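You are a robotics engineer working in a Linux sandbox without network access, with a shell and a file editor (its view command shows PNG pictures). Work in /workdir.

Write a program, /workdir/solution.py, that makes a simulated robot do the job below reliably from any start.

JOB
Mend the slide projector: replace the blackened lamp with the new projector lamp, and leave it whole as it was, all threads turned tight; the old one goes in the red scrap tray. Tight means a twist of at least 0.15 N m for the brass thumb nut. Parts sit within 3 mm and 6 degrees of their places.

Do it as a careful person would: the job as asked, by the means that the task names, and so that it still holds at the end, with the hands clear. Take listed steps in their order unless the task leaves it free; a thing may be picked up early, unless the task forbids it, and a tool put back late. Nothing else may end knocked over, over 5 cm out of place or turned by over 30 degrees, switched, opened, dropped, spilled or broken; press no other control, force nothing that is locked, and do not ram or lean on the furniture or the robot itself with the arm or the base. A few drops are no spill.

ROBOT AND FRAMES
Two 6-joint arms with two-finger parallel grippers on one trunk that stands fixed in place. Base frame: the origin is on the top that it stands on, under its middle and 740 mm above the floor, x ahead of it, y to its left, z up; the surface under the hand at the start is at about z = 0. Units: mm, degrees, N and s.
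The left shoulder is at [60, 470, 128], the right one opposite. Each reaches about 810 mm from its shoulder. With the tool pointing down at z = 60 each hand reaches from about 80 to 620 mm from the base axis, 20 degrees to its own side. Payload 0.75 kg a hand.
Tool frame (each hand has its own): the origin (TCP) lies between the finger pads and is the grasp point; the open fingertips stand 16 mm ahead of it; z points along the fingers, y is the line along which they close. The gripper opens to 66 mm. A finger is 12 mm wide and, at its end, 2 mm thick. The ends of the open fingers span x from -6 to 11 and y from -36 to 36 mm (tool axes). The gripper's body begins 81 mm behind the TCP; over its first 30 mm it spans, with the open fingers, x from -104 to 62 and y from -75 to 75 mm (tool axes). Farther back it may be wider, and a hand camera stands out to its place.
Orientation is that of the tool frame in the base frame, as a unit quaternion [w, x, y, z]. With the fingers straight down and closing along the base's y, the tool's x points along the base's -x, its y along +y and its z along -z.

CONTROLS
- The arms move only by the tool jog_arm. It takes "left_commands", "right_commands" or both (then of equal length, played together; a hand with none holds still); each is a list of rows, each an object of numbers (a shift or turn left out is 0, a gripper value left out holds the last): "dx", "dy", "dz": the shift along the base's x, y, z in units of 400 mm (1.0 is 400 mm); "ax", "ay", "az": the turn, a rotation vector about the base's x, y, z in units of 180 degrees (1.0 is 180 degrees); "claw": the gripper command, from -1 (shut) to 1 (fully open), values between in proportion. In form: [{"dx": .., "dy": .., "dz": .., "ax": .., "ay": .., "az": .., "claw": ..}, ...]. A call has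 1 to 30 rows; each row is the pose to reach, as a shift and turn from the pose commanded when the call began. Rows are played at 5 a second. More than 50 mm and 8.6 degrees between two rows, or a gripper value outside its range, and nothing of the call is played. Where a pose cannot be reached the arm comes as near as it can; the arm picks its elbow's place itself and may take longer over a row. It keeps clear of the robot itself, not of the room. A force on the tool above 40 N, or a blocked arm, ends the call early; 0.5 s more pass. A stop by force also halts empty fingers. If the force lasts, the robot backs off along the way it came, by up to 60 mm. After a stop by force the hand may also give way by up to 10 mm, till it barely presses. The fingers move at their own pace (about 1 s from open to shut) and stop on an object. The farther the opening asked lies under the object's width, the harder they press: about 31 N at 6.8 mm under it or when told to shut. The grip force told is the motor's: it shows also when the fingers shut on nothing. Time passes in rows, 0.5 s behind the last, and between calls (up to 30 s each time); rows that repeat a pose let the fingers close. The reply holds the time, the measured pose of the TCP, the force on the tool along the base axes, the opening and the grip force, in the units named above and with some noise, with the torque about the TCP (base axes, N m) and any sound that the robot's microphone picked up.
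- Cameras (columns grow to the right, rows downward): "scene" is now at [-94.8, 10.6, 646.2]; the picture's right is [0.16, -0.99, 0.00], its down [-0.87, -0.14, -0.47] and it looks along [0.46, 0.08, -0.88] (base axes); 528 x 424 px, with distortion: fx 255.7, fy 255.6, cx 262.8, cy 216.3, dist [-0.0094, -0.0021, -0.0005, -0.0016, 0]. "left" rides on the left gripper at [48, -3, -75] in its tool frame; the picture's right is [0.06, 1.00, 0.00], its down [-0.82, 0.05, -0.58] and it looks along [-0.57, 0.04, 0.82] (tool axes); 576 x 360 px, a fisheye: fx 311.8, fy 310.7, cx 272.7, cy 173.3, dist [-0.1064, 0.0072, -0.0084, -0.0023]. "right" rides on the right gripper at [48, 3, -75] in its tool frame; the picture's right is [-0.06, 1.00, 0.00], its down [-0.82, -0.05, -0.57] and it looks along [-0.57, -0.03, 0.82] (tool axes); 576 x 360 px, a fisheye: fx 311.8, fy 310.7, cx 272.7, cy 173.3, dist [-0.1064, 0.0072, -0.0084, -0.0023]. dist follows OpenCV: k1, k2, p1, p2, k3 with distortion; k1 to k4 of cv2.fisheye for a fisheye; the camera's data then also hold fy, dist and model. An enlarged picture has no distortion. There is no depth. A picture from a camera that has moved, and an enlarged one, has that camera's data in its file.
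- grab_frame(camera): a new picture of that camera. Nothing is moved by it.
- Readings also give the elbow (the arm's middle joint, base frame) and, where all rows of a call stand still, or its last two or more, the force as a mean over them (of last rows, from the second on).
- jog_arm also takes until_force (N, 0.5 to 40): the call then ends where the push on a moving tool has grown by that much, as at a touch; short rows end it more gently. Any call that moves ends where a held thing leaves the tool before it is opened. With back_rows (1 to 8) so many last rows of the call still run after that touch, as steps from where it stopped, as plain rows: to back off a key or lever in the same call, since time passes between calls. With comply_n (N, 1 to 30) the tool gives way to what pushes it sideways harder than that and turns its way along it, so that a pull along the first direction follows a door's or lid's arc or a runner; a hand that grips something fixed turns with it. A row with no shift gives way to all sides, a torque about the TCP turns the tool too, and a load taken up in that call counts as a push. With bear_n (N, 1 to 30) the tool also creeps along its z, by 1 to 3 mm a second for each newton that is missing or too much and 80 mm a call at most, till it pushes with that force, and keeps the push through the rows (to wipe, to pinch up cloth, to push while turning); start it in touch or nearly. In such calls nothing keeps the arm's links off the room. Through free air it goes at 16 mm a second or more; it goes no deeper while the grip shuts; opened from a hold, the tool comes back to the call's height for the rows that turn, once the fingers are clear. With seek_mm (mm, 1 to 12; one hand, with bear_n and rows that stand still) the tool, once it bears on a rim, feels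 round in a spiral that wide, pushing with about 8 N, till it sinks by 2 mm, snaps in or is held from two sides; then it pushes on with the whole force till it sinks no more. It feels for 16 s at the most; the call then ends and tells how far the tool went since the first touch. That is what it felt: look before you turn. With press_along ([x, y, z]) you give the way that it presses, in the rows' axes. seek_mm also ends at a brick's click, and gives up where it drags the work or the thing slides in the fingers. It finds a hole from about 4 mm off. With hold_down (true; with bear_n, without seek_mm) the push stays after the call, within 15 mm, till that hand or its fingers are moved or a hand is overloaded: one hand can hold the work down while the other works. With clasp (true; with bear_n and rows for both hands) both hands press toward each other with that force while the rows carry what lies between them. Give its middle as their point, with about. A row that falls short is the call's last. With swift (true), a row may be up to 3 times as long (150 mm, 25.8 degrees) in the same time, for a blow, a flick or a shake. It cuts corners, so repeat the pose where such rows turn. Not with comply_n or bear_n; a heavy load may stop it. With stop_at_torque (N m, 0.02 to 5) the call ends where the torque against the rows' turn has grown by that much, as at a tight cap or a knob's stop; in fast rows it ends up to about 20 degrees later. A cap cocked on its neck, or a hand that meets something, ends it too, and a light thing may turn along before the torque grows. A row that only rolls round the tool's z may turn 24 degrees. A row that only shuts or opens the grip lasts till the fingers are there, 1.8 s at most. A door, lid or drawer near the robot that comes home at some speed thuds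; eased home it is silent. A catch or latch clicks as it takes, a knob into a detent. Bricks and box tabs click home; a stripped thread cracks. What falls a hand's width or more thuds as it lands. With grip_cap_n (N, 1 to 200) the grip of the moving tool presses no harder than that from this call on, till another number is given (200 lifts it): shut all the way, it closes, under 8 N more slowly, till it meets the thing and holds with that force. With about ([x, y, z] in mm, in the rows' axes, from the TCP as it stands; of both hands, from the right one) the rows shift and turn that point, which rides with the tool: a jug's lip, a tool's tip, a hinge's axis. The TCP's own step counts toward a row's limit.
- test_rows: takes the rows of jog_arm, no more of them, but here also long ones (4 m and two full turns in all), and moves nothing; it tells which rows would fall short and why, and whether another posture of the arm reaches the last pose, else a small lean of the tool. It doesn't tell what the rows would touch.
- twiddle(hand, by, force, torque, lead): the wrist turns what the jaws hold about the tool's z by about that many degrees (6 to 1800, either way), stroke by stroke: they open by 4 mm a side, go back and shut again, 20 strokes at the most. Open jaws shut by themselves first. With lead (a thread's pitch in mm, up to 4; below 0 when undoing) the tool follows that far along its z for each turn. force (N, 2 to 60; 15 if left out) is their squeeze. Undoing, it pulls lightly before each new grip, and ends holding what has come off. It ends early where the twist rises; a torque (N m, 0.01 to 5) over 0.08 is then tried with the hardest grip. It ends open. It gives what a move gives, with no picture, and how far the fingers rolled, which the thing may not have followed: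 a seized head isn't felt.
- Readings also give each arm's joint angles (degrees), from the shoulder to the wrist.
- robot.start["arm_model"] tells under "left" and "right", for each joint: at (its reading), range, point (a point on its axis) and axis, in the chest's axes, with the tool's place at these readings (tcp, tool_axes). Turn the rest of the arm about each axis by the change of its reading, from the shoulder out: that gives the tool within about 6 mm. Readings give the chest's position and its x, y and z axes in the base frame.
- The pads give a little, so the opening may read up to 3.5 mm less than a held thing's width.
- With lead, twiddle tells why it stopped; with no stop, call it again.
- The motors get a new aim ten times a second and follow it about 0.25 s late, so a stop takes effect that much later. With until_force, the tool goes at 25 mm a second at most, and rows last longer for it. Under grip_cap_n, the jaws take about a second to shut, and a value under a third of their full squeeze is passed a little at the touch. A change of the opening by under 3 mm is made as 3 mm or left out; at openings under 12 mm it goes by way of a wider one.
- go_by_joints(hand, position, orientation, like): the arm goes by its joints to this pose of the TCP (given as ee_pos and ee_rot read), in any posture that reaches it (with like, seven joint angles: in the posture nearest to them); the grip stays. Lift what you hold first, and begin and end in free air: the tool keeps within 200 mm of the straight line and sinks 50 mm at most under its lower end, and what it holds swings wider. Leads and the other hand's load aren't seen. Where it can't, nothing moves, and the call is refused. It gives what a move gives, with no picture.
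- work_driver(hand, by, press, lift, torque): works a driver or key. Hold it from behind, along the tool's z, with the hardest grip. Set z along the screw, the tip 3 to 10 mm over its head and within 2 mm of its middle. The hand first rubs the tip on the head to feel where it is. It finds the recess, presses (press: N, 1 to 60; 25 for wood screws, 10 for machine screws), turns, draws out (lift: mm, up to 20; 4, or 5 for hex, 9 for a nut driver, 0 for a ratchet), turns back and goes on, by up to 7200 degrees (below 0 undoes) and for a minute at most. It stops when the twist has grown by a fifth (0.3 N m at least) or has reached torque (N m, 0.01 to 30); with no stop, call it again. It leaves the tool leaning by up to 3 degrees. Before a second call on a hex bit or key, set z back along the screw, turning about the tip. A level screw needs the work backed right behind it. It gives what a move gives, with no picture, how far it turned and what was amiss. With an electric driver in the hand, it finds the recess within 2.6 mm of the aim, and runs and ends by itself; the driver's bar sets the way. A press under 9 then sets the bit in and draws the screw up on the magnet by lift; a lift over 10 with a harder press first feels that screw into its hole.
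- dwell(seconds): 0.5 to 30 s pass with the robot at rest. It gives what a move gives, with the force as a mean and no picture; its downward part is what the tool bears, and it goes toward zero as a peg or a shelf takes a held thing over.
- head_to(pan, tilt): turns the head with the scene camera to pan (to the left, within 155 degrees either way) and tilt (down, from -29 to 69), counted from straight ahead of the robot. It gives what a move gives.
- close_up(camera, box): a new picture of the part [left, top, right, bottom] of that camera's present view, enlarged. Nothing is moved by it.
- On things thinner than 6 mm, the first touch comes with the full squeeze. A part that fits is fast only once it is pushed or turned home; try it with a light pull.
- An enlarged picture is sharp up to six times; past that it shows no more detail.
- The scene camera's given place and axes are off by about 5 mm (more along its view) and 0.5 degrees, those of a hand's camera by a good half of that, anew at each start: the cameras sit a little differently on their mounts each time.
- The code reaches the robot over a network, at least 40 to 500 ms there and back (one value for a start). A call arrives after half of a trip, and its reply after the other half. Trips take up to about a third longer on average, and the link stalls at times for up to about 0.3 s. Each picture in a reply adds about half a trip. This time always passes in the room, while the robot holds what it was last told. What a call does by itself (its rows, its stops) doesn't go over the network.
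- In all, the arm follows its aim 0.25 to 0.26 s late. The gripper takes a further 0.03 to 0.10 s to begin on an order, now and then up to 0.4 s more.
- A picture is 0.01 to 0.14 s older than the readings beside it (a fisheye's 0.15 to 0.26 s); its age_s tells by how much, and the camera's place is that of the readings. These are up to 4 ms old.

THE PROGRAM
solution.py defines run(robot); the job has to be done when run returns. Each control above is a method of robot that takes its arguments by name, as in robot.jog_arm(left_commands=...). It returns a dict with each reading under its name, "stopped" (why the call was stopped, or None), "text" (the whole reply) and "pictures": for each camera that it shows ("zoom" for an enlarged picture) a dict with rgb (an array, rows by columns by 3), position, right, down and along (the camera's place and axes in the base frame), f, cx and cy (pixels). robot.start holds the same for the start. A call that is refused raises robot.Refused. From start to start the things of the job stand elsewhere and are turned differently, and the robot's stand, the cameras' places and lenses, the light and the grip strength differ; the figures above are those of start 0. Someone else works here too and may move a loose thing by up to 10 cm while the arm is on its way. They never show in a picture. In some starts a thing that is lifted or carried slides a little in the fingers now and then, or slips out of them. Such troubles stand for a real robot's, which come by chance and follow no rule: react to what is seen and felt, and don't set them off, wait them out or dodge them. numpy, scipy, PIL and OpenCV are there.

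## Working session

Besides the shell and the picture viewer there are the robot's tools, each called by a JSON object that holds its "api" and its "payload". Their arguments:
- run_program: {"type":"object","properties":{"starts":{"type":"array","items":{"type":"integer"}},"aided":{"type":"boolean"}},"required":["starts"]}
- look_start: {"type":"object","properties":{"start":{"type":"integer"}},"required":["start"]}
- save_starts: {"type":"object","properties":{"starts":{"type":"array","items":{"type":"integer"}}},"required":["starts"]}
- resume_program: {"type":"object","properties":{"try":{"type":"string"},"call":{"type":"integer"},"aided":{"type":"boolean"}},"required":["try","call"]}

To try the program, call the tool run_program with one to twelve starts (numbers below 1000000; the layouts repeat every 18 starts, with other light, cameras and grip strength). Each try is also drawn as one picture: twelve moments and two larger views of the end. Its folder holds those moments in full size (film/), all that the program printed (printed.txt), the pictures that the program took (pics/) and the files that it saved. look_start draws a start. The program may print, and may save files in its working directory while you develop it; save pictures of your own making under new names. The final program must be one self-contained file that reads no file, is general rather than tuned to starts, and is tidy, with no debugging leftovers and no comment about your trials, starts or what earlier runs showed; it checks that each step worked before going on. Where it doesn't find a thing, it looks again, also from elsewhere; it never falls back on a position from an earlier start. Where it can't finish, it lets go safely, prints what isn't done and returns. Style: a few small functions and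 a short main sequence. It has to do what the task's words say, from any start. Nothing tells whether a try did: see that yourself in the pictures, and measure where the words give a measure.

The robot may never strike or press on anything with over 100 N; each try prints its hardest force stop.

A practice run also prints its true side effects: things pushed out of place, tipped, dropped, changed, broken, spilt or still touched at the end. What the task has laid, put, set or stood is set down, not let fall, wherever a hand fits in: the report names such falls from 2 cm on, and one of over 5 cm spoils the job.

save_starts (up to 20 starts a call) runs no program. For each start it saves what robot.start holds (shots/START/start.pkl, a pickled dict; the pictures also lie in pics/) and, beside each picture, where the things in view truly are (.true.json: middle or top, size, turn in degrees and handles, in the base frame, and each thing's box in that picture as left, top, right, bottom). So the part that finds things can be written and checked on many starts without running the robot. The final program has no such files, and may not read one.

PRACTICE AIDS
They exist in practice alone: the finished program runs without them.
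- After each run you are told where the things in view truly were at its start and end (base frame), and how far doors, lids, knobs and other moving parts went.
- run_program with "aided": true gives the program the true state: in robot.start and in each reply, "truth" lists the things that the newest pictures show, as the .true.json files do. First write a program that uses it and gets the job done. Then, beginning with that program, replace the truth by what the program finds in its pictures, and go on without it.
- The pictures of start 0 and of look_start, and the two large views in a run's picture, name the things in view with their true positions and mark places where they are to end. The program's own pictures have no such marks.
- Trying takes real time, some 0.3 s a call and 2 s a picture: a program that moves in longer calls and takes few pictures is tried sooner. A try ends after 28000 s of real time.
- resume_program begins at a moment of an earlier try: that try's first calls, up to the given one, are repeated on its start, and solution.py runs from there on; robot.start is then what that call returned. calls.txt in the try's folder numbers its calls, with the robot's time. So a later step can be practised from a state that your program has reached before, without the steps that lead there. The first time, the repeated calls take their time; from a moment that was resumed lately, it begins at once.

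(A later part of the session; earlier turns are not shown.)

```bash
cd /workdir && cat src/d_shapes.py src/e_arm.py
```

```text
# ---------------------------------------------------------------- the things
# The projector's frame has its origin on the table under the lamp, with x toward the lens.
# Every other thing has its origin in the middle of its underside.

Hold = namedtuple('Hold', 'T width')        # the tool's pose in a thing's frame, and what the jaws then span
DOWN = np.diag([-1., 1, -1, 1])             # a tool that points down
TIPS = np.array([2.5, 0, 15.8])             # the middle between the fingertips


class Shape:
    """Pieces to be seen, and boxes (low corner, high corner) to keep clear of."""

    def __init__(self, pieces, boxes=None):
        self.pieces = pieces
        self.boxes = np.array(boxes or bounds(pieces), float)
        self.skin = np.vstack([skin(*b) for b in self.boxes])
        low, high = self.skin.min(0), self.skin.max(0)
        self.centre, self.size = (low + high) / 2, high - low

    def distance(self, pts):
        """How far the points are from its boxes; below 0 inside them."""
        far = np.linalg.norm(np.maximum(np.abs(pts - self.centre) - self.size / 2, 0), axis=1)
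        near = pts[far < 40, None]
        out = np.maximum(self.boxes[:, 0] - near, near - self.boxes[:, 1])
        far[far < 40] = (np.linalg.norm(np.maximum(out, 0), axis=2) + np.minimum(out.max(2), 0)).min(1)
        return far


class Thing(Shape):
    """T is its pose on what it is `on`: an arm, the projector, or None for the table.

    period: the turn after which it looks the same (0 if round); rests: how it can lie about;
    seat: its place on the projector; mouths: heights over the seat at which it meets something that it must fit;
    holds, side_holds: how to take it as it stands and as it lies; odd_holds: how else, if it lies awkwardly;
    squeeze: the grip on it, in N; weight: how far it makes the arm sag."""

    def __init__(self, name, pieces, tint, period, rests=(np.eye(4),), boxes=None,
                 seat=None, mouths=(), holds=(), side_holds=(), odd_holds=(), squeeze=20, weight=0.):
        super().__init__(pieces, boxes)
        self.name, self.tint, self.period, self.rests = name, tint, period, rests
        self.seat, self.mouths, self.squeeze, self.weight = seat, mouths, squeeze, weight
        self.holds, self.side_holds, self.odd_holds = holds, side_holds, odd_holds
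        self.corners = np.vstack([s.pts for s in pieces])
        self.on, self.T, self.lost, self.fallen = None, None, False, False

    def now(self):
        return self.T if self.on is None else self.on.now() @ self.T

    def put_at(self, T, on):
        self.on, self.T = on, T if on is None else inv(on.now()) @ T

    def middle(self):
        return apply(self.now(), self.centre)

    def resting(self, place, yaw, rest):
        """Its pose on the table with its middle over that place."""
        return flat(*place[:2], 0, yaw) @ pose(-apply(rest, self.centre) * (1, 1, 0)) @ rest

    def settled(self, T):
        """How it comes to lie if it is let go on the table in that pose."""
        rest = min(self.rests, key=lambda r: abs(r[2, 2] - T[2, 2]))
        axis = 0 if rest[2, 2] > 0.5 else 2
        return T if T[2, 2] > 0.95 else self.resting(apply(T, self.centre), bearing(T[:, axis]), rest)

    def upright(self):
        return self.now()[2, 2] > 0.8


def bounds(pieces):
    return [(s.pts.min(0), s.pts.max(0)) for s in pieces if isinstance(s, Solid)]


def skin(low, high, step=16):
    """Points on a box."""
    ticks = [np.linspace(a, b, int((b - a) / step) + 2) for a, b in zip(low, high)]
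    grid = np.stack(np.meshgrid(*ticks), -1).reshape(-1, 3)
    return grid[(np.isclose(grid, low) | np.isclose(grid, high)).any(1)]


def blocks(*spans, around=()):
    """A shape made of boxes, with more of them around it that are only to be kept clear of."""
    pieces = [box(*s) for s in spans]
    return Shape(pieces, [*bounds(pieces), *around])


def from_above(depth, width, yaws, tilts=(0,), tips=TIPS):
    """Holds with the fingertips down to this height of the thing."""
    return [Hold(flat(0, 0, depth + abs(tilt) / 12, yaw) @ DOWN @ spin(1, tilt) @ pose(-tips), width)
            for tilt in tilts for yaw in yaws]


def from_side(places, past, tilts):
    """Holds across a round thing at (height, width), the fingertips so far past its axis, tilted toward its top."""
    return [Hold(flat(0, 0, height) @ spin(1, 90 + tilt) @ spin(2, flip) @ pose(p * UP - TIPS), width)
            for p in past for height, width in places for tilt in tilts for flip in (180, 0)]


def under_edge(half, yaws):
    """Slanting holds on an upturned plate, with a finger under the edge that is `half` from its middle."""
    return [Hold(spin(2, yaw) @ pose((20 - half, 0, 3)) @ spin(1, 50) @ spin(2, flip) @ pose(-TIPS), 11)
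            for yaw in yaws for flip in (90, -90)]


def tipped(angle, height):
    return pose(height * UP) @ spin(1, angle)


def rounded(x, y, r, z):
    """Points round a rectangle with round corners."""
    corners = np.repeat([(1, 1, 0), (-1, 1, 0), (-1, -1, 0), (1, -1, 0)], 4, 0)
    return corners * (x - r, y - r, 0) + ring(r, z, n=16)


def make_projector():
    body = [box((-58.8, 190.8), (-58.8, 58.8), (0, 34), 4, tint='dark'), box((59, 72), (-45, 45), (30, 125), 2.5),
            box((72, 116), (-36, 36), (26, 120), 7.7, tint='teal'), box((62.2, 68), (-74.8, 74.8), (64, 111.7))]
    lens = [lathe([(27, 110), (27, 146.2)], (0, 84), 'x', tint='teal'), lathe([(24, 140), (24, 168)], (0, 84), 'x'),
            lathe([(25, 167), (25, 186)], (0, 84), 'x', tint='dark')]
    posts = [lathe(profile, (0, y), n=16) for y in (-38, 38)
             for profile in ([(5.5, 34), (5.5, 139)], [(2.9, 139), (2.9, 173.5), (2.3, 174.4)])]
    socket = [lathe([(19, 34), (19, 46)]), Mark(ring(6.3, 44), UP)]
    return Thing('projector', body + lens + posts + socket, 'teal', 360)


def make_nut(y):
    pieces = [lathe([(11.7, 19.5), (11.7, 31)], tint='brass'), lathe([(6.5, 0), (6.5, 19.6)], tint='brass')]
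    return Thing('thumb nut', pieces, 'brass', 0, (np.eye(4), tipped(180, 31), tipped(75, 6.5), tipped(90, 11.7)),
                 seat=flat(0, y, 162), mouths=(12.4,), holds=from_above(13, 23.4, (0, 90, 180, 270), tips=TIPS * UP),
                 side_holds=from_side([(26, 23.4)], (5,), (43,)),
                 odd_holds=from_side([(25, 23.4)], (5,), (0, 20, -20, 43)) + from_side([(9, 13)], (4,), (-43,)))


def make_hood():
    pieces = [box((-47, 47), (-53, 53), (0, 128), tint='teal'),
              box((-28, 28), (-12, 12), (127, 145.3), 3, tint='dark')]

    def by_handle(depth, tilts, tips=TIPS):
        return from_above(depth, 24, (0, 180), tilts, tips) + from_above(depth, 56, (90, 270), tilts, tips)

    return Thing('hood', pieces, 'teal', 180, (np.eye(4), tipped(90, 47), tipped(90, 53) @ spin(2, 90)),
                 seat=flat(0, 0, 34), mouths=(107, 15), squeeze=200, weight=1.,
                 holds=by_handle(129, (0, -12, 12, -22, 22, -32, 32)), odd_holds=by_handle(129, (-40, 40)),
                 side_holds=by_handle(134, (-45, 45, -55, 55, -65, 65), TIPS - 8 * UP))


def make_window():
    """The round window in the hood's front, in the hood's frame."""
    rims = [Mark(ring(r, 47, (0, 50), 'x'), (1, 0, 0)) for r in (18, 21)]
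    return Thing('window', rims, None, 360, boxes=[((46, -21, 29), (47, 21, 71))])


def make_baffle():
    slots = [Mark([(-30, y - 0.9, 1.5), (30, y - 0.9, 1.5), (30, y + 0.9, 1.5), (-30, y + 0.9, 1.5)], UP)
             for y in (-26, -20, -14, 14, 20, 26)]
    holes = [Mark(ring(3.7, 0, (0, y)), -UP) for y in (-38, 38)]
    pieces = [box((-41, 41), (-47, 47), (0, 1.5), tint='copper'), box((-18, 18), (-6, 6), (0, 17), 2)]
    return Thing('heat baffle', pieces + slots + holes, 'copper', 180, (np.eye(4), tipped(180, 17)),
                 seat=flat(0, 0, 139), mouths=(35.4, 23), squeeze=200,
                 holds=from_above(2.7, 12, (0, 180), (0, -12, 12)),
                 side_holds=under_edge(41, (0, 180)) + under_edge(47, (90, 270)),
                 odd_holds=from_above(2.7, 12, (0, 180), (-6, 6, -40, 40)) +
                 from_above(2.7, 36, (90, 270), (0, -12, 12, -40, 40)))


def make_chimney():
    pieces = [lathe([(23, 0), (23, 26.3)]), Mark(ring(20, 26.3), UP),
              lathe([(22.3, 26.5), (22.3, 73)], hides=False, shows=False),
              lathe([(22.9, 73), (22.9, 96.5), (22.5, 100.5)], sharp=50), Mark(ring(5.8, 100.5), UP),
              lathe([(22, 99), (22, 100)], tint='steel', shows=False)]
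    return Thing('chimney', pieces, 'steel', 0, (np.eye(4), tipped(180, 100.5), tipped(90, 23)),
                 seat=flat(0, 0, 34), mouths=(84, 12), holds=from_above(80, 45.5, (70, 110, 250, 290), (0, -12, 12)),
                 side_holds=from_side([(66, 45)], (8,), (45, 38)),
                 odd_holds=from_side([(60, 45)], (8,), (45, 0, 20)) + from_side([(36, 45)], (8,), (-45, -20)))


def make_lamp(name, dome):
    pieces = [lathe([(3.9, 0), (5.9, 2.8), (5.9, 11.5)], n=16), lathe([(14.4, 11.5), (14.4, 27.7)], tint='brass'),
              lathe([(14.4, 27.7), (16, 32), (16, 73)], hides=dome == 'dark'),
              lathe([(16, 73), (15.2, 80), (10.8, 85), (1, 87.5)], tint=dome)]
    return Thing(name, pieces, 'brass' if dome == 'dark' else dome, 0, (tipped(90, 18),),
                 seat=flat(0, 0, 35), mouths=(11,), squeeze=28, holds=from_above(65, 32, (70, 110, 250, 290)),
                 side_holds=from_side([(38, 32), (20, 28.8), (45, 32)], (11, 8, 4), (0, -20, 20)),
                 odd_holds=from_side([(56, 32), (67, 32)], (8, 4), (0, -20, 20)) +
                 from_side([(38, 32), (20, 28.8), (67, 32)], (6,), (-35, 35, -50, 50)))


def make_tray():
    pieces = [Solid(np.vstack([rounded(64, 49, 9, 0), rounded(65, 50, 9, 29.5)]), 'red', sharp=100, hides=False),
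              Mark(rounded(62, 47, 6, 30), UP)]
    walls = [((-65, -50, 0), (-62, 50, 30)), ((62, -50, 0), (65, 50, 30)),
             ((-65, -50, 0), (65, -47, 30)), ((-65, 47, 0), (65, 50, 30))]
    return Thing('scrap tray', pieces, 'red', 180, boxes=walls + [((-65, -50, 0), (65, 50, 3))])


def make_board():
    pieces = [box((-55, 55), (-45, 45), (0, 7.6), tint='wood'), box((-15, 15), (-7, 23), (7.6, 20.8), tint='wood'),
              Mark(ring(6.7, 20.8, (0, 8)), UP)]
    return Thing('lamp board', pieces, 'wood', 360)


# ---------------------------------------------------------------- the robot's own shape

def make_finger(side):
    """A finger in the tool's frame, with the jaws shut. It is drawn a little too thick, to hide its own edges."""
    z = np.r_[np.linspace(15.8, -50, 9), -78]
    x0, x1, y0, y1 = (np.interp(-z, (-15.8, 50), ends) for ends in ((-0.9, -24.7), (8.7, 24.1), (0, 6.5), (1.8, 23.1)))
    corners = np.array([[(x, side * y, h) for x in (a, b) for y in (c, d)] for a, b, c, d, h in zip(x0, x1, y0, y1, z)])
    thick = np.vstack([corners[[0, -2, -1]].reshape(-1, 3) + d for d in product((-1, 1), (-0.8, 0.8), (0.6,))])
    finger = Shape([Solid(thick)], [(corners[i:i + 2].min((0, 1)), corners[i:i + 2].max((0, 1))) for i in range(9)])
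    finger.skin = np.vstack([corners, (corners[:, :2] + corners[:, 2:]).repeat(2, 1) / 2]).reshape(-1, 3)
    finger.exact = [Solid(corners[[0, -2]].reshape(-1, 3), sharp=100)]
    return finger


FINGERS = {side: make_finger(side) for side in (-1, 1)}
HAND = blocks(((-22, 24), (-75, 75), (-112, -78)), ((-28, 28), (-32, 32), (-230, -105)),
              ((-106, -20), (-24, 24), (-142, -92)), ((20, 62), (-10, 10), (-100, -70)))
FOREARM = blocks(((-35, 35), (-35, 35), (-30, 320)))
UPPER_ARM = blocks(((-40, 40), (-35, 35), (165, 330)))
POLE = Shape([Solid([(x - z * 0.3, y, z) for x, y, z in product((-26, 26), (-26, 26), (0, 520))]),
              box((-48, 48), (-48, 48), (0, 20))],
             [((-48, -48, 0), (48, 48, 20))] +
             [((-50 - z * 0.3, -26, z), (26 - z * 0.3, 26, z + 80)) for z in range(0, 640, 80)])
FOOT = blocks(((-105, 105), (-45, 45), (-128, -103)), ((-75, 75), (-100, 100), (-128, -103)),
              ((-60, 60), (-60, 60), (-128, 60)), ((-210, -50), (-50, 50), (-128, -45)),
              around=[((-76, -76, -128), (76, 76, 62)), ((-100, -100, -128), (100, 100, -30))])


# ---------------------------------------------------------------- what is believed, the head and the arms

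class Trouble(Exception):
    """A step did not work."""


def lose(thing):
    """Give the step up; the thing is to be searched for before the next try."""
    thing.lost = True
    raise Trouble('the %s is not where it should be' % thing.name)


class Belief:
    """A Gaussian over named groups of numbers, improved by measurements."""

    def __init__(self, **spreads):
        ends = np.cumsum([len(s) for s in spreads.values()])
        self.part = {k: np.arange(e - len(s), e) for (k, s), e in zip(spreads.items(), ends)}
        self.x, self.cov = np.zeros(ends[-1]), np.diag(np.concatenate(list(spreads.values())) ** 2.)

    def __getitem__(self, name):
        return self.x[self.part[name]]

    def slopes(self, names, f, x):
        at = lambda y: f(*[y[self.part[n]] for n in names])
        value = at(x)
        J = np.zeros((len(value), len(x)))
        for i in np.concatenate([self.part[n] for n in names]):
            J[:, i] = (at(x + 0.01 * (np.arange(len(x)) == i)) - value) / 0.01
        return value, J

    def learn(self, names, f, noise):
        """Take in that f(the named groups) is zero, but for a noise of that covariance."""
        x = self.x
        for _ in range(3):
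            miss, J = self.slopes(names, f, x)
            gain = np.linalg.solve(J @ self.cov @ J.T + noise, J @ self.cov).T
            x = self.x - gain @ (miss + J @ (self.x - x))
        self.x, self.cov = x, self.cov - gain @ J @ self.cov
        self.cov = (self.cov + self.cov.T) / 2

    def loosen(self, name, spread):
        self.cov[self.part[name], self.part[name]] += np.asarray(spread, float) ** 2


def enlarged(robot, camera, lens, T, point, radius):
    """A close picture of a ball round the point, from a camera at T."""
    q = apply(inv(T), point)
    uv = np.clip(lens.pixels(q), 30, (lens.w - 30, lens.h - 30))
    half = max(np.arctan2(radius, norm(q)) * lens.f[0], 30)
    frame = np.clip(np.r_[uv - half, uv + half], 0, (lens.w, lens.h) * 2)
    return View(robot.close_up(camera=camera, box=frame.tolist())['pictures']['zoom'])


class Head:
    """The scene camera. A view's pose(x) is the camera's true pose if its group of the belief is x."""
    side, held, spread = 'head', None, np.array([4, 4, 6, 0.4, 0.4, 0.4])

    def __init__(self, robot, belief):
        self.robot, self.belief, self.lens = robot, belief, View(robot.start['pictures']['scene'])

    def turn(self, pan, tilt):
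        self.robot.head_to(pan=float(pan), tilt=float(tilt))
        self.lens = View(self.robot.grab_frame(camera='scene')['pictures']['scene'])

    def placed(self, view):
        within = inv(self.lens.T) @ view.T
        view.pose = lambda x: self.lens.T @ nudge(x) @ within
        view.T = view.pose(self.belief['head'])
        return view

    def wide(self):
        return self.placed(View(self.robot.grab_frame(camera='scene')['pictures']['scene']))

    def picture(self, point, radius):
        T = self.lens.T @ nudge(self.belief['head'])
        return self.placed(enlarged(self.robot, 'scene', self.lens, T, point, radius))


class Lag:
    """How far each joint comes to rest behind its aim, learned as the arm moves.

    It sums a constant, the sag under the arm's weight and under a load, and a friction that grows with the weight."""

    def __init__(self, chain):
        self.chain = chain
        self.gains = np.array([[0, 0, 0, 0.3, 0]] + [[0, 0.6, 0.3, 0.35, 0.15]] * 2 + [[0, 0.6, 0.6, 0.1, 0]] * 3)
        self.cov = np.array([np.diag([0.2, 0.4, 0.2, 0.15, 0.1]) ** 2] * 6)

    def terms(self, q, load, sign):
        lever, sign = self.chain.rises(q) / np.radians(300), np.broadcast_to(sign, 6)
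        return np.column_stack([np.ones(6), lever, lever * load, sign, sign * np.abs(lever)])

    def __call__(self, q, load, sign):
        return (self.terms(q, load, sign) * self.gains).sum(1)

    def learn(self, q, load, sign, lag):
        terms, miss = self.terms(q, load, sign), np.clip(lag - self(q, load, sign), -1, 1)
        for j in np.nonzero(sign)[0]:
            self.cov[j] += np.diag([0.06, 0, 0, 0.02, 0]) ** 2
            pull = self.cov[j] @ terms[j]
            gain = pull / (terms[j] @ pull + 0.13 ** 2)
            self.gains[j] += gain * miss[j]
            self.cov[j] -= np.outer(gain, pull)


class Arm:
    """One arm. Poses given to it and told by it are true ones: readings corrected by the belief."""
    # Joint zeros, joint scales, sag, sag under a load, the arm's foot, the camera's mount.
    spread = np.r_[1.5, 1.5, 1.5, 3, 3, 3, [0.4] * 6, [0.5] * 6, [0.3] * 6, [2] * 3, [0.3] * 3, [3] * 3, [0.25] * 3]

    def __init__(self, robot, side, belief):
        self.robot, self.side, self.belief = robot, side, belief
        self.chain = Chain(robot.start, side)
        self.lag, self.slid = Lag(self.chain), np.zeros(6)
        self.held, self.span, self.snapped, self.barred = None, 0., False, []
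        self.take_in(robot.start)
        self.lens = View(robot.start['pictures'][side])
        self.mount, self.aim = inv(self.read) @ self.lens.T, self.read

    # -- where it is

    def take_in(self, reply):
        s = self.side
        w, x, y, z = reply[s + '_ee_rot']
        self.width, self.push = reply[s + '_gripper_width'], reply[s + '_force'][2]
        self.torque = np.array(reply[s + '_ft_torque'])
        self.q = np.array(reply[s + '_joint angles'])[self.chain.real] * self.chain.sense
        self.set_reading(pose(reply[s + '_ee_pos'], Rotation.from_quat([x, y, z, w]).as_matrix()))

    def set_reading(self, T):
        self.read, self.q = T, self.chain.near(T, self.q)

    def load(self):
        return self.held.weight if self.held else 0.

    def links(self, q, x=None, load=None):
        """The true poses of tool, upper arm and forearm at the read joint angles q."""
        x = self.belief[self.side] if x is None else x
        bend = (x[12:18] + x[18:24] * (self.load() if load is None else load)) * self.chain.rises(q) / np.radians(300)
        q = q + x[:6] + x[6:12] * np.sin(np.radians(q - (60, 0, 90, 0, 90, 0))) + bend
        return nudge(x[24:30]) @ np.array(self.chain.links(q))

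    def now(self):
        return self.links(self.q)[0]

    def camera(self, x=None):
        """The camera's true pose in the tool's frame."""
        return self.mount @ nudge((self.belief[self.side] if x is None else x)[30:])

    def shapes(self, q=None, width=None):
        """Its fingers, hand and links with their poses."""
        tool, upper, fore = self.links(self.q if q is None else q)
        half = (self.width if width is None else width) / 2
        fingers = [(FINGERS[s], tool @ pose((0, s * half, 0))) for s in FINGERS]
        return fingers + [(HAND, tool), (FOREARM, fore), (UPPER_ARM, upper)]

    def joints_for(self, goal, q):
        """The joint angles, near q, to be read when the tool truly is at goal; None if out of reach."""
        for _ in range(3):
            q = self.chain.solve(moved(self.chain.tool(q), gap(self.links(q)[0], goal)), q)
            if q is None:
                return None
        return q

    def posture(self, goal, near=None):
        """Joint angles for goal that leave some room to the joints' ends and to the wrist's dead point, or None."""
        q = min(self.chain.postures(goal), key=lambda q: abs(q[3]), default=None) if near is None else near
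        q = None if q is None else self.joints_for(goal, q)
        if q is None or any(np.abs(q - bad).max() <= 12 for bad in self.barred):
            return None
        roomy = np.all(np.abs(q - self.chain.range.T).min(0) > (8, 2, 6, 8, 1.5, 8)) and abs(q[4]) > 14
        return q if roomy and (near is None or np.abs(q - near).max() < 70) else None

    def postures(self, goals):
        """The same for poses that the tool passes one after the other; None unless it reaches all."""
        qs = []
        for goal in goals:
            qs.append(self.posture(goal, qs[-1] if qs else None))
            if qs[-1] is None:
                return None
        return np.array(qs)

    # -- moving

    def call(self, name, aim, **arguments):
        """A move to a new commanded pose. Tells whether a twist that was asked for has ended it."""
        reply = getattr(self.robot, name)(**arguments)
        self.take_in(reply)
        self.snapped, stopped = 'snap' in reply['text'], reply['stopped']
        self.aim = self.chain.tool(self.q + self.lag(self.q, self.load(), 0)) if stopped else aim
        if self.held and self.width < self.span - 5:
            lose(self.release(None))
        if stopped and 'stop_at_torque' not in arguments:
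            raise Trouble('the %s arm was stopped: %s' % (self.side, stopped))
        return bool(stopped)

    def aimed(self):
        """The joint angles of the commanded pose."""
        return self.chain.near(self.aim, self.q)

    def rows(self, steps, width=None, **options):
        """Play shifts and turns of the commanded pose; the jaws get their order with the first."""
        rows = [dict(zip(('dx', 'dy', 'dz', 'ax', 'ay', 'az'), (s / np.repeat((400, 180), 3)).tolist())) for s in steps]
        if width is not None:
            rows[0]['claw'] = float(np.clip(width / 33 - 1, -1, 1))
        return self.call('jog_arm', moved(self.aim, steps[-1]), **{self.side + '_commands': rows}, **options)

    def jaws(self, width, **options):
        self.rows([np.zeros(6)], width, **options)

    def go(self, goal, pace=25.):
        """Straight to goal, `pace` mm a row, allowing for the joints' friction."""
        start, end = self.q, self.joints_for(goal, self.q)
        if end is None or np.abs(end - start).max() > 100:
            raise Trouble('the %s arm does not reach' % self.side)
        self.slid = np.sign(end - start) * (np.abs(end - start) > 0.06)
        back, ahead, wanted = (self.lag(end, self.load(), sign) for sign in (-1, 1, self.slid))
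        lead = np.where(self.slid, wanted, np.clip(self.aimed() - start, back, np.maximum(ahead, back)))
        way = gap(self.aim, self.chain.tool(end + lead))
        n = int(np.clip(np.ceil(max(norm(way[:3]) / pace, norm(way[3:]) / 6)), 1, 30))
        slack = gap(self.aim, self.chain.tool(start + lead)) * (n > 1) * (norm(self.aimed() - start - lead) < 3)
        self.rows([slack + (way - slack) * (i + 1) / n for i in range(n)])

    def adapt(self):
        """After a move through free air: learn how far the joints that were to move trail their aim."""
        self.lag.learn(self.q, self.load(), self.slid, self.aimed() - self.q)

    def settle(self, goal, within=0.6, point=TIPS, tries=5):
        """Go on correcting till that point of the tool is within so many mm of its place."""
        for _ in range(tries):
            if norm((apply(self.now(), point) - apply(goal, point)) @ goal[:3, :3] * (1, 1, 0.4)) < within:
                break
            self.go(goal)
            self.adapt()

    def feel(self, goal, way, give, beyond=0., step=2.5):
        """Step along `way` to goal and beyond, till something keeps the tool `give` mm behind.

        Returns how far goal still is."""
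        short = lambda: (goal - self.now())[:3, 3] @ way
        aim = short()
        while short() - aim < give and aim > -beyond:
            aim = max(aim - step, -beyond)
            self.go(pose(-aim * way) @ goal, step)
            if self.snapped or self.push > 15:
                break
        return short()

    def press(self, force):
        """Bear down by so many more newtons; each soft joint takes its share, so that the tool does not tilt."""
        give = -0.0143 * force * self.chain.rises(self.q)
        self.rows([gap(self.aim, self.chain.tool(self.aimed() + give))] * 2)

    def swing(self, end):
        """To these joint angles, all joints moving evenly; piece by piece where the robot refuses the whole way."""
        first, middle, last = self.chain.tool(np.linspace(self.q, end, 3))[:, :3, 3]
        steady = not self.held or wrist_keeps_bent(self.q, end) or norm(last - first) < 40
        try:
            if steady and norm(middle - (first + last) / 2) < 150:
                return self.by_joints(end)
        except self.robot.Refused:
            if np.abs(end - self.q).max() < 25:
                self.go(self.links(end)[0], 15)
                if np.abs(end - self.q).max() > 4:
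                    raise Trouble('the %s arm is in its own way' % self.side)
                return
        self.swing((self.q + end) / 2)
        self.swing(end)

    def by_joints(self, end):
        self.slid = np.where(np.abs(end - self.q) > 1, np.sign(end - self.q), 0)
        end = np.clip(end + self.lag(end, self.load(), self.slid), *(self.chain.range + (0.3, -0.3)).T)
        if self.held and wrist_keeps_bent(self.q, end):
            self.carry(end)
        aim = self.chain.tool(end)
        x, y, z, w = Rotation.from_matrix(aim[:3, :3]).as_quat()
        self.call('go_by_joints', aim, hand=self.side, position=aim[:3, 3].tolist(), orientation=[w, x, y, z],
                  like=np.insert(end * self.chain.sense, 2, 0).tolist())
        self.adapt()

    def carry(self, end):
        """Lead the aim to these joint angles so slowly that a thing which slips out is not flung away."""
        start = self.aimed()
        tools = self.chain.tool(np.linspace(start, end, 11))
        tenth = np.array([gap(a, b) for a, b in zip(tools, tools[1:])]).reshape(-1, 2, 3)
        n = int(max(10 * (np.linalg.norm(tenth, axis=2) / (14, 6)).max(), np.abs(end - start).max() / 6)) + 1
        for tools in np.array_split(self.chain.tool(np.linspace(start, end, n + 1)[1:]), n // 28 + 1):
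            self.rows([gap(self.aim, T) for T in tools])

    def roll(self, by, ahead, width, **options):
        """Set the jaws, then turn the wrist about the tool's z and go so far along it."""
        n, z = int(abs(by) / 23) + 1, self.aim[:3, 2]
        return self.rows([np.r_[z * ahead, z * by] * i / n for i in range(n + 1)], width, **options)

    def twist(self, by):
        """Turn the wrist on a little and rest. Returns the torque against the turn."""
        z = self.aim[:3, 2]
        self.rows([np.r_[0, 0, 0, z * by]] * 4)
        return -self.torque @ z

    # -- holding

    def grasp(self, thing, width):
        """Shut the jaws on a thing, and check by their width that it is between them."""
        self.jaws(0, grip_cap_n=thing.squeeze)
        self.jaws(0)
        if not width - 5 < self.width < width + 3:
            self.jaws(width + 14)
            raise Trouble('the fingers missed the %s' % thing.name)
        self.held, self.span = thing, self.width
        thing.put_at(thing.now(), self)

    def release(self, onto):
        thing, self.held = self.held, None
        thing.put_at(thing.now(), onto)
        return thing

    # -- its camera

    def placed(self, view):
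        """A view's pose(x) is the camera's true pose if the arm's group of the belief is x."""
        self.set_reading(view.T @ inv(self.mount))
        q, load = self.q, self.load()
        view.pose = lambda x: self.links(q, x, load)[0] @ self.camera(x)
        view.T = view.pose(self.belief[self.side])
        return view

    def wide(self):
        return self.placed(View(self.robot.grab_frame(camera=self.side)['pictures'][self.side]))

    def picture(self, point, radius):
        return self.placed(enlarged(self.robot, self.side, self.lens, self.now() @ self.camera(), point, radius))
```

{"api": "resume_program", "payload": {"try": "052_start500021", "call": 471, "aided": true}}

```text
start 500021: the program crashed; ended at 758 s after 80 calls; force stops 0; side effects: none; picture: runs/053_start500021/film.png
truly, at the start (base frame, mm): slide projector middle [160.0, 110.0, 87.0], turned -81.0 degrees; lamp hood middle [150.0, 176.0, 107.0], turned -81.0 degrees; new projector lamp middle [177.0, -152.0, 16.0], turned -74.0 degrees; brass thumb nut middle [112.0, 170.0, 178.0], turned -81.0 degrees; brass thumb nut middle [187.0, 181.0, 178.0], turned -81.0 degrees; scrap top [226.0, 348.0, 4.0], turned -114.0 degrees; red scrap tray middle [226.0, 348.0, 15.0], turned -114.0 degrees; spare lamp parts board middle [233.0, -308.0, 11.0], turned -79.0 degrees; projector leaflet middle [550.0, 386.0, 133.0], turned -98.0 degrees
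truly, at the end (base frame, mm): slide projector middle [160.0, 110.0, 87.0], turned -81.0 degrees; lamp chimney middle [150.0, 176.0, 84.0], turned -74.0 degrees; copper heat baffle middle [151.0, 177.0, 147.0], turned -81.0 degrees; lamp hood middle [332.0, 500.0, 73.0], turned -168.0 degrees; new projector lamp middle [150.0, 176.0, 79.0], turned -21.0 degrees; brass thumb nut middle [-5.0, 180.0, 16.0], turned -25.0 degrees; brass thumb nut middle [336.0, 142.0, 16.0], turned 9.0 degrees; blackened lamp middle [212.0, 344.0, 20.0], turned 141.0 degrees; scrap top [226.0, 348.0, 4.0], turned -114.0 degrees; red scrap tray middle [226.0, 348.0, 15.0], turned -114.0 degrees; toaster browning dial middle [80.0, 732.0, 38.0], turned to 100.0 degrees (shut 0.0, open 250.0); projector leaflet middle [550.0, 386.0, 133.0], turned -98.0 degrees; spare lamp parts board middle [233.0, -308.0, 11.0], turned -79.0 degrees; toaster middle [50.0, 872.0, 95.0], turned 0.0 degrees
truly, parts that move: toaster browning dial turns from 0 (shut) to 250 (open) degrees: 100 at the start, 100 to 100 on the way, 100 at the end; toaster cancel button slides from 0 (shut) to 2 (open) mm: -0 at the start, -0 to -0 on the way, -0 at the end; typewriter 1 key slides from 0 (shut) to 10 (open) mm: -0 at the start, -0 to -0 on the way, -0 at the end
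Traceback (most recent call last):
  File "solution.py", line 2424, in run
    try: _run(Proxy(robot,st['start'] if st else robot.start))
         ~~~~^^^^^^^^^^^^^^^^^^^^^^^^^^^^^^^^^^^^^^^^^^^^^^^^^
  File "solution.py", line 2268, in run
    if not attempt(bench, step, things):
           ~~~~~~~^^^^^^^^^^^^^^^^^^^^^
  File "solution.py", line 2409, in attempt
    try: ok=_attempt(b,step,things,*a,**({'tries':OPT['tries']} if 'tries' in OPT and not a else {}))
            ~~~~~~~~^^^^^^^^^^^^^^^^^^^^^^^^^^^^^^^^^^^^^^^^^^^^^^^^^^^^^^^^^^^^^^^^^^^^^^^^^^^^^^^^^
  File "solution.py", line 2247, in attempt
    step(bench, *things)
    ~~~~^^^^^^^^^^^^^^^^
  File "solution.py", line 2188, in put_on
    fetch(bench, part)
    ~~~~~^^^^^^^^^^^^^
  File "solution.py", line 1912, in fetch
    tell_front(bench, thing)
    ~~~~~~~~~~^^^^^^^^^^^^^^
  File "solution.py", line 1901, in tell_front
    hood.T = max((hood.T, hood.T @ spin(2, 180)), key=partial(window_seen, bench, arm))
             ~~~^^^^^^^^^^^^^^^^^^^^^^^^^^^^^^^^^^^^^^^^^^^^^^^^^^^^^^^^^^^^^^^^^^^^^^^
  File "solution.py", line 1893, in window_seen
    return bench.look(arm, window, 5.)
           ~~~~~~~~~~^^^^^^^^^^^^^^^^^
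  File "solution.py", line 2366, in w_look
    s=_look(b,eye,t,*a,**k); log('   ->',t.name,t.middle().round(1),'axis',t.now()[:3,2].round(2),'yaw',round(bearing(t.now()[:,0])),*(('inhand',apply(inv(t.T),TIPS).round(1),inv(t.T)[:3,2].round(3)) if isinstance(t.on,Arm) else ()),*tr(t)); return s
                                                                                                                                                                                                                                          ~~^^^
  File "solution.py", line 2352, in tr
    key={'projector':'slide','hood':'hood','heat baffle':'baffle','chimney':'chimney','new lamp':'new','old lamp':'blackened','scrap tray':'tray','lamp board':'board','thumb nut':'nut'}[t.name]
        ~~~~~~~~~~~~~~~~~~~~~~~~~~~~~~~~~~~~~~~~~~~~~~~~~~~~~~~~~~~~~~~~~~~~~~~~~~~~~~~~~~~~~~~~~~~~~~~~~~~~~~~~~~~~~~~~~~~~~~~~~~~~~~~~~~~~~~~~~~~~~~~~~~~~~~~~~~~~~~~~~~~~~~~~~~~~~~~~~^^^^^^^^
KeyError: 'window'
```

```bash
cd /workdir && cat zdev.py | head -120; cut -c1-220 runs/053_start500021/log.txt | tail -70
```

```text
# ================= development wrapper (not part of the final program)
import pickle, builtins, base64, zlib, sys, time, traceback, os
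np.set_printoptions(precision=2,suppress=True,linewidth=250)
LOG=open('log.txt','w'); D=dict(t=0,b=None,n=0,truth=None,fits=[],cpu=0)
_print=builtins.print
def log(*a): _print(*a,file=LOG,flush=True)
def print(*a): log('PRINT',*a,'<'.join(f.name for f in traceback.extract_tb(sys.exc_info()[2])[:0:-1] if f.name not in('call','w_sight','w_look'))); _print(*a)
def who(k=2):
    f=sys._getframe(k); n=[]
    while f and len(n)<3:
        c=f.f_code.co_name
        if c not in('note_call','by_joints','<lambda>','<listcomp>','<genexpr>','rows','call','attempt','run','w_fit','w_sight','w_look'): n.append(c)
        f=f.f_back
    return '<'.join(n)
class Proxy:
    def __init__(s,r,start): s.r=r; s.start=start; s.Refused=r.Refused
    def __getattr__(s,name):
        def f(**kw):
            try: r=getattr(s.r,name)(**kw)
            except s.Refused as e: log('REFUSED',name,e,who()); raise
            D['t']=r.get('time_s',D['t']); D['r']=r; D['n']+=1
            if r.get('truth'): D['truth']=r['truth']
            return r
        return f
_call=Arm.call
def call(a,name,aim,**kw):
    q0=a.q; n=D['n']
    try: return _call(a,name,aim,**kw)
    finally:
        if D['n']>n: note_call(a,name,q0)
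        else: log('   from',q0.round(0),'to',np.round(kw.get('like',0)))
def note_call(a,name,q0):
    out=D['r']['stopped']; D.setdefault('q',[]).append((a.side,who(),q0,a.q,a.aimed(),a.lag(a.q,a.load(),a.slid),a.slid,a.load())); r=D['r']; h=a.side; b=D['b']; T=a.now()
    if b.projector.T is not None and norm((T[:3,3]-b.projector.T[:3,3])[:2])<75: T=inv(b.projector.T)@T; tag='P'
    else: tag='B'
    extra=[l for l in r['text'].split('\n') if l and not l.startswith(('left_','right_','chest','head','time_s','left joints','right joints','truth'))]
    log(f"{r['time_s']:.1f} {h[0]} {who()} {tag}{T[:3,3].round(1)} ln{np.degrees(T[:2,2]).round(1)} j6 {a.q[5]:.0f} lag{gap(a.read,a.aim)[[0,1,2,5]].round(1) if name=='jog_arm' else ''} F{r[h+'_force']} Mz{r[h+'_ft_torque'][2]} w{a.width}/{r[h+'_finger_force']}",out or '',extra or '')
Arm.call=call
def overlay(view,things,used):
    im=view.rgb.copy(); rows=outline(view,things,used,6)
    if len(rows):
        cols=[(255,0,255),(255,255,0),(0,255,255),(255,60,60),(80,255,80),(255,255,255)]
        for r,p in zip(rows,view.pixels(placed(rows,[T for _,T in things]))): cv2.circle(im,(int(p[0]*16),int(p[1]*16)),12,cols[int(r[0])%6],-1,cv2.LINE_AA,4)
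    return im
def keep(view,things,used,text):
    k=len(D['fits']); D['fits'].append(0)
    if OPT.get('pics',1):
        im=overlay(view,things,used); cv2.putText(im,f'{k} '+text,(4,16),0,.55,(255,255,0),2); D.setdefault('ims',[]).append(cv2.imencode('.jpg',im[...,::-1],[1,85])[1].tobytes())
    return k
def tr(t):
    key={'projector':'slide','hood':'hood','heat baffle':'baffle','chimney':'chimney','new lamp':'new','old lamp':'blackened','scrap tray':'tray','lamp board':'board','thumb nut':'nut'}[t.name]
    c=[np.array(x['centre'])-t.middle() for x in D['truth'] or [] if key in x['name'] and 'centre' in x]
    return ('err',min(c,key=norm).round(1),'tilt',[x.get('tilt') for x in D['truth'] if key in x['name']]) if c else ''
_fit=Bench.fit
def w_fit(b,view,eye,loose,*a,**k):
    t0=time.process_time(); out=_fit(b,view,eye,loose,*a,**k); fit,share,poses=out; names=[t.name for t in loose]
    n=keep(view,fit.scene(fit.x),range(len(loose)),f'{names[0]} {share:.2f}')
    if OPT.get('raw'): D.setdefault('raw',{})[n]=dict(view={k:v for k,v in view.__dict__.items() if k not in('tones','hues','pose')},eye=eye.side,state=state(b,False))
    x=fit.x.reshape(-1,6)
    log(f"  FIT{n} {eye.side[0]} {who()} {share:.2f} n{len(fit.off)} {time.process_time()-t0:.1f}s",'cam '+str(x[0].round(1)) if norm(x[0])>.02 else '',*[f"| {t.name} {fit.share(i,2):.2f} {x[i+1].round(1)}" for i,t in enumerate(loose) if norm(x[i+1])>.02])
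    return out
Bench.fit=w_fit
_look=Bench.look
def w_look(b,eye,t,*a,**k):
    s=_look(b,eye,t,*a,**k); log('   ->',t.name,t.middle().round(1),'axis',t.now()[:3,2].round(2),'yaw',round(bearing(t.now()[:,0])),*(('inhand',apply(inv(t.T),TIPS).round(1),inv(t.T)[:3,2].round(3)) if isinstance(t.on,Arm) else ()),*tr(t)); return s
Bench.look=w_look
_sf=Bench.sight_fingers
def w_sf(b,arm):
    F=[]; oi=Fit.__init__
    def init(f,*a,**k): oi(f,*a,**k); F.append(f)
    Fit.__init__=init
    try: _sf(b,arm)
    finally: Fit.__init__=oi
    f=max(F,key=lambda f:f.share(px=2)); n=''; log(f'  FIT{n} fingers',[round(g.share(px=2),2) for g in F],f.x,np.sqrt(np.diag(f.cov)))
Bench.sight_fingers=w_sf
_cal=calibrate
def calibrate(b,arm): _cal(b,arm); x=b.belief[arm.side]; log('CAL',arm.side,x[:6],x[24:30],x[30:],b.projector.T[:2,3],bearing(b.projector.T[:,0]),*tr(b.hood))
_mis=misfit
def misfit(b,arm,p): r=_mis(b,arm,p); log('MISFIT',p.name,np.round(r,1),gap(p.seat,p.T),*tr(p)); return r
_tg=tighten
def tighten(*a): r=_tg(*a); log('TIGHTEN',round(r,3)); return r
SH=[FINGERS[-1],FINGERS[1],HAND,FOREARM,UPPER_ARM]
def bare(v): return {k:(x if k!='rgb' else None) for k,x in v.__dict__.items() if k not in('tones','hues','pose')}
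def state(b,full=True):
    ids=b.things+b.arms; ix=lambda o:None if o is None else ids.index(o)
    st=dict(x=b.belief.x.copy(),things=[(ix(t.on),t.T) for t in b.things],main=ix(getattr(b,'main',None)),
      arms=[dict({n:getattr(a,n) for n in('mount','aim','span','q','read','width')},held=ix(a.held),lagm=(a.lag.gains.copy(),a.lag.cov.copy())) for a in b.arms])
    if full:
        s=b.robot.start; start={k:v for k,v in s.items() if k not in('pictures','truth')}; start['pictures']={k:dict(p,rgb=np.zeros(p['rgb'].shape[:2]+(0,),np.uint8)) for k,p in s['pictures'].items()}
        st.update(start=start,cov=b.belief.cov.copy(),holds=[[tuple(h) for h in t.holds] for t in (b.hood,b.baffle)],maps=(None if b.bare is None else np.float16(b.bare),None if b.bare is None else np.float16(b.to_wall)),reserved=[(SH.index(s),T) for s,T in b.reserved],head=bare(b.head.lens),
          extra={k:v for k,v in b.__dict__.items() if isinstance(v,(int,float,bool))})
    return st
def restore(b,st):
    ids=b.things+b.arms; ob=lambda i:None if i is None else ids[i]
    b.belief.x=st['x']; b.main=ob(st['main'])
    for t,(o,T) in zip(b.things,st['things']): t.on,t.T=ob(o),T
    for a,d in zip(b.arms,st['arms']): a.__dict__.update(d); a.held=ob(d['held']); a.lag.gains,a.lag.cov=d.get('lagm',(a.lag.gains,a.lag.cov))
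    if 'cov' in st:
        b.belief.cov=st['cov']; b.bare,b.to_wall=(np.float64(m) for m in st['maps']); b.reserved=[(SH[i],T) for i,T in st['reserved']]; b.head.lens.__dict__.update(st['head']); b.__dict__.update(st['extra'])
        for t,h in zip((b.hood,b.baffle),st['holds']): t.holds=[Hold(*x) for x in h]
def flush():
    pickle.dump(D.get('ims',[]),open('ims.pkl','wb'))
    pickle.dump(D.get('q',[]),open('q.pkl','wb'))
    if 'raw' in D: pickle.dump(D['raw'],open('raw.pkl','wb'))
_steps=steps_of; _Bench=Bench; _attempt=attempt; _run=run
def attempt(b,step,things,*a):
    i=D['i']=D['i']+1; log(f'===== STEP {i}',step.__name__,[getattr(t,'name','') for t in things],'t',D['t'],'cpu',round(time.process_time()))
    try: ok=_attempt(b,step,things,*a,**({'tries':OPT['tries']} if 'tries' in OPT and not a else {}))
    except BaseException: log(traceback.format_exc()); raise
    finally: flush()
    b.robot.dwell(seconds=.5) if OPT.get('mark',0) else None
    D.setdefault('states',{})[i]=(D['n'],state(b)); pickle.dump(D['states'],open('states.pkl','wb')); log('CHECKPOINT',i,'calls',D['n'],ok); return ok
def run(robot):
    global Bench,steps_of
    st=pickle.loads(zlib.decompress(base64.b64decode(OPT['state']))) if 'state' in OPT else None
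    if not st: pickle.dump({k:v for k,v in robot.start.items() if k!='truth'},open('start.pkl','wb'))
    first=OPT.get('first',0); D['i']=first-1; D['n']=OPT.get('calls',0)
    def make(r):
707.7 l go<settle<approach B[359.4 123.9  72.1] ln[ 16.8 -36.7] j6 93 lag[ 5.  -3.3  8.1  0.2] F[-4.9, 3.2, 1.1] Mz0.04 w66.0/0.0  
708.6 l go<settle<approach B[358.7 124.8  71. ] ln[ 16.6 -36.6] j6 93 lag[ 0.2  0.4  2.1 -0.1] F[0.4, -1.7, 1.4] Mz0.09 w66.0/0.0  
709.6 l go<feel<grip B[360.5 118.5  65.1] ln[ 16.6 -36.4] j6 93 lag[ 3.5 -5.9  8.1 -0.4] F[-2.5, 4.2, 1.3] Mz-0.04 w66.0/0.0  
710.5 l go<feel<grip B[363.4 113.4  59.4] ln[ 16.5 -36.4] j6 91 lag[ 3.2 -6.7  7.4 -0.3] F[-4.0, 3.9, 2.5] Mz-0.05 w66.0/0.1  
711.5 l go<feel<grip B[365.1 108.5  53. ] ln[ 16.4 -36.2] j6 90 lag[ 3.7 -7.   8.2 -0.3] F[-3.6, 5.1, 1.6] Mz-0.02 w66.0/0.1  
713.1 l jaws<grasp<grip B[365.7 106.   52.7] ln[ 16.5 -36.7] j6 87 lag[ 3.1 -4.4  8.3  0. ] F[-3.4, 2.5, 0.6] Mz0.01 w55.8/32.2  
713.9 l jaws<grasp<grip B[365.7 106.   52.8] ln[ 16.5 -36.7] j6 87 lag[ 3.1 -4.4  8.2  0. ] F[-1.7, 3.2, 0.2] Mz0.02 w55.8/33.1  
716.4 l go<lift_out<pick B[364.4 104.8  62. ] ln[ 16.3 -36.8] j6 92 lag[ 6.7 -6.3 25.5  0.3] F[1.8, -1.9, -7.9] Mz0.11 w55.8/33.0  
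717.2 l go<settle<lift_out B[365.6 105.6  62.2] ln[ 16.5 -36.7] j6 92 lag[ 8.8 -4.9 25.2  0.7] F[1.6, -1.6, -7.0] Mz-0.1 w55.8/32.8  
718.5 l go<lift_out<pick B[364.5 106.8  80.8] ln[ 16.5 -36.7] j6 104 lag[ 8.5 -5.6 28.1  0.4] F[-1.4, -0.9, -9.0] Mz0.09 w55.8/32.9  
  FIT10 l look<check_hold<lift_out 0.77 n269 0.0s  | hood 0.88 [ 2.1 -0.1  2.9  0.5 -0.4  0.2]
   -> hood [396.6  38.   75.3] axis [-0.43  0.9   0.02] yaw -155 inhand [  0.   -4.6 133.5] [ 0.01 -0.7  -0.71] err [-2.6  4.   5.7] tilt [90]
721.4 l carry<swing<swing B[331.7  86.1 182. ] ln[  9.6 -45.1] j6 105 lag[ 1.9 -5.3 27.8 -0.1] F[0.4, -0.3, -8.3] Mz0.1 w55.8/33.1  
722.2 l swing<swing<put B[331.6  85.3 183.6] ln[  9.7 -45.1] j6 106 lag F[-0.3, 0.8, -7.5] Mz-0.01 w55.8/33.0  
727.4 l carry<swing<swing B[307.3 278.  195.9] ln[ -1.6 -10.9] j6 116 lag[ 2.6 -2.6 16.3  0.3] F[-0.2, 0.1, -7.4] Mz-0.04 w55.8/32.7  
732.2 l carry<swing<swing B[241.2 513.5 322.8] ln[-12.4  35.6] j6 125 lag[-3.5  3.2  9.2  1.1] F[0.9, -0.1, -7.4] Mz-0.08 w55.8/32.4  
733.1 l swing<swing<put B[240.2 514.1 324. ] ln[-12.2  35.6] j6 125 lag F[-0.1, 0.0, -6.1] Mz-0.08 w55.8/32.9  
736.5 l carry<swing<swing B[339.8 496.8 191.9] ln[-8.4 39.4] j6 125 lag[ 1.7  0.2  2.4 -0.4] F[0.7, 0.8, -2.0] Mz0.07 w55.8/33.0  
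737.3 l swing<swing<put B[340.5 496.6 190. ] ln[-8.4 39.5] j6 125 lag F[0.4, 0.0, -1.5] Mz0.04 w55.8/33.3  
  FIT11 l look<check_hold<put 0.70 n274 0.0s  | hood 0.85 [ 0.  -0.  -0.6 -0.2 -0.7 -0.1]
  FIT12 l look<look<check_hold 0.74 n257 0.4s  | hood 0.86 [ 0.1 -0.1 -0.7 -0.2 -0.6 -0.1]
   -> hood [338.7 503.1 117.2] axis [ 0.01 -0.02  1.  ] yaw -169 inhand [  0.1  -5.2 133.1] [ 0.   -0.69 -0.72] err [-7.7 -3.1 -1.2] tilt [1]
   -> hood [338.7 503.1 117.2] axis [ 0.01 -0.02  1.  ] yaw -169 inhand [  0.1  -5.2 133.1] [ 0.   -0.69 -0.72] err [-7.7 -3.1 -1.2] tilt [1]
739.6 l go<put<park B[341.4 495.7 161. ] ln[-7.9 39.1] j6 129 lag[ 0.3  0.1  2.5 -0.1] F[1.0, -0.4, -1.8] Mz-0.03 w55.8/33.0  
740.7 l go<feel<put B[340.8 496.4 158.4] ln[-8.  38.9] j6 129 lag[-0.2  2.2  6.3  0.2] F[4.6, -2.2, -3.5] Mz-0.02 w55.8/32.8  
741.9 l go<feel<put B[339.7 495.7 155.3] ln[-8.  38.9] j6 129 lag[ 1.8  0.3  3.6 -0.3] F[1.9, -0.3, -1.0] Mz-0.01 w55.8/33.0  
743.0 l go<feel<put B[339.1 495.8 152.7] ln[-7.9 39. ] j6 129 lag[ 2.6  3.2  4.2 -0.1] F[0.2, -1.1, -1.8] Mz0.09 w55.8/33.5  
744.0 l go<feel<put B[340.5 495.7 150.4] ln[-7.8 39.1] j6 130 lag[5.7 1.8 7.5 0.1] F[-4.5, 0.7, -3.9] Mz0.04 w55.8/32.7  
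745.5 l go<feel<put B[340.  496.8 147.5] ln[-7.8 39.1] j6 130 lag[ 1.7  2.2  4.3 -0.3] F[0.4, -1.7, -0.5] Mz0.05 w55.8/32.9  
746.5 l go<feel<put B[340.  496.9 147.5] ln[-7.8 39.1] j6 130 lag[ 5.7 -0.1  4.7 -0.2] F[-5.7, 1.5, -1.4] Mz0.07 w55.8/32.3  
748.0 l go<feel<put B[340.1 497.1 147. ] ln[-7.6 39.2] j6 131 lag[ 1.1  1.3 -0.7  0.2] F[0.9, -2.6, 9.3] Mz0.12 w55.8/33.3  
748.8 l go<put<park B[339.7 496.9 147. ] ln[-7.6 39.2] j6 131 lag[0.8 2.5 2.3 0.2] F[1.9, -3.4, 7.2] Mz0.12 w55.8/32.5  
750.7 l jaws<let_go<put B[340.1 496.8 146.8] ln[-7.5 39.2] j6 131 lag[0.4 2.6 2.5 0.3] F[2.0, 0.1, 0.1] Mz0.01 w65.6/0.0  
752.2 l go<let_go<put B[344.7 467.2 175. ] ln[-7.4 39.1] j6 130 lag[ 3.6  0.1  5.5 -0. ] F[-4.5, 1.8, -2.2] Mz-0.04 w65.6/0.1  
  FIT13 l look<check<park 0.97 n287 0.0s  | hood 0.98 [ 0.6 -1.   0.3 -0.3 -0.   0.1]
   -> hood [340.3 500.3  73.8] axis [-0.01 -0.    1.  ] yaw -169 err [-8.3 -0.3 -0.8] tilt [0]
753.6 l swing<swing<peer B[301.6 479.8 251.5] ln[-10.5  38.5] j6 130 lag F[-0.8, -0.6, -2.7] Mz-0.04 w65.6/0.0  
756.1 l swing<swing<peer B[271.6 489.3 194.9] ln[0.1 0.1] j6 1 lag F[3.9, -0.4, 2.5] Mz0.08 w65.6/0.0  
  FIT14 l look<check<look_over 0.94 n324 0.0s  | hood 0.95 [-1.4 -1.  -1.8  0.   0.3  0.3]
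   -> hood [338.9 499.3  72. ] axis [-0. -0.  1.] yaw -168 err [-6.9  0.7  1. ] tilt [0]
757.5 l swing<swing<peer B[227.1 471.8 170.5] ln[0.2 0.1] j6 11 lag F[3.4, 1.1, 3.2] Mz-0.05 w65.6/0.2  
  FIT15 l look<window_seen<tell_front 1.00 n260 0.0s  | window 1.00 [-2.2 -0.   0.3 -0.1  0.5  0.2]
Traceback (most recent call last):
  File "solution.py", line 2409, in attempt
    try: ok=_attempt(b,step,things,*a,**({'tries':OPT['tries']} if 'tries' in OPT and not a else {}))
            ~~~~~~~~^^^^^^^^^^^^^^^^^^^^^^^^^^^^^^^^^^^^^^^^^^^^^^^^^^^^^^^^^^^^^^^^^^^^^^^^^^^^^^^^^
  File "solution.py", line 2247, in attempt
    step(bench, *things)
    ~~~~^^^^^^^^^^^^^^^^
  File "solution.py", line 2188, in put_on
    fetch(bench, part)
    ~~~~~^^^^^^^^^^^^^
  File "solution.py", line 1912, in fetch
    tell_front(bench, thing)
    ~~~~~~~~~~^^^^^^^^^^^^^^
  File "solution.py", line 1901, in tell_front
    hood.T = max((hood.T, hood.T @ spin(2, 180)), key=partial(window_seen, bench, arm))
             ~~~^^^^^^^^^^^^^^^^^^^^^^^^^^^^^^^^^^^^^^^^^^^^^^^^^^^^^^^^^^^^^^^^^^^^^^^
  File "solution.py", line 1893, in window_seen
    return bench.look(arm, window, 5.)
           ~~~~~~~~~~^^^^^^^^^^^^^^^^^
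  File "solution.py", line 2366, in w_look
    s=_look(b,eye,t,*a,**k); log('   ->',t.name,t.middle().round(1),'axis',t.now()[:3,2].round(2),'yaw',round(bearing(t.now()[:,0])),*(('inhand',apply(inv(t.T),TIPS).round(1),inv(t.T)[:3,2].round(3)) if isinstance(t.on,A
                                                                                                                                                                                                                            
  File "solution.py", line 2352, in tr
    key={'projector':'slide','hood':'hood','heat baffle':'baffle','chimney':'chimney','new lamp':'new','old lamp':'blackened','scrap tray':'tray','lamp board':'board','thumb nut':'nut'}[t.name]
        ~~~~~~~~~~~~~~~~~~~~~~~~~~~~~~~~~~~~~~~~~~~~~~~~~~~~~~~~~~~~~~~~~~~~~~~~~~~~~~~~~~~~~~~~~~~~~~~~~~~~~~~~~~~~~~~~~~~~~~~~~~~~~~~~~~~~~~~~~~~~~~~~~~~~~~~~~~~~~~~~~~~~~~~~~~~~~~~~~^^^^^^^^
KeyError: 'window'

END t 757.5 cpu 5
```

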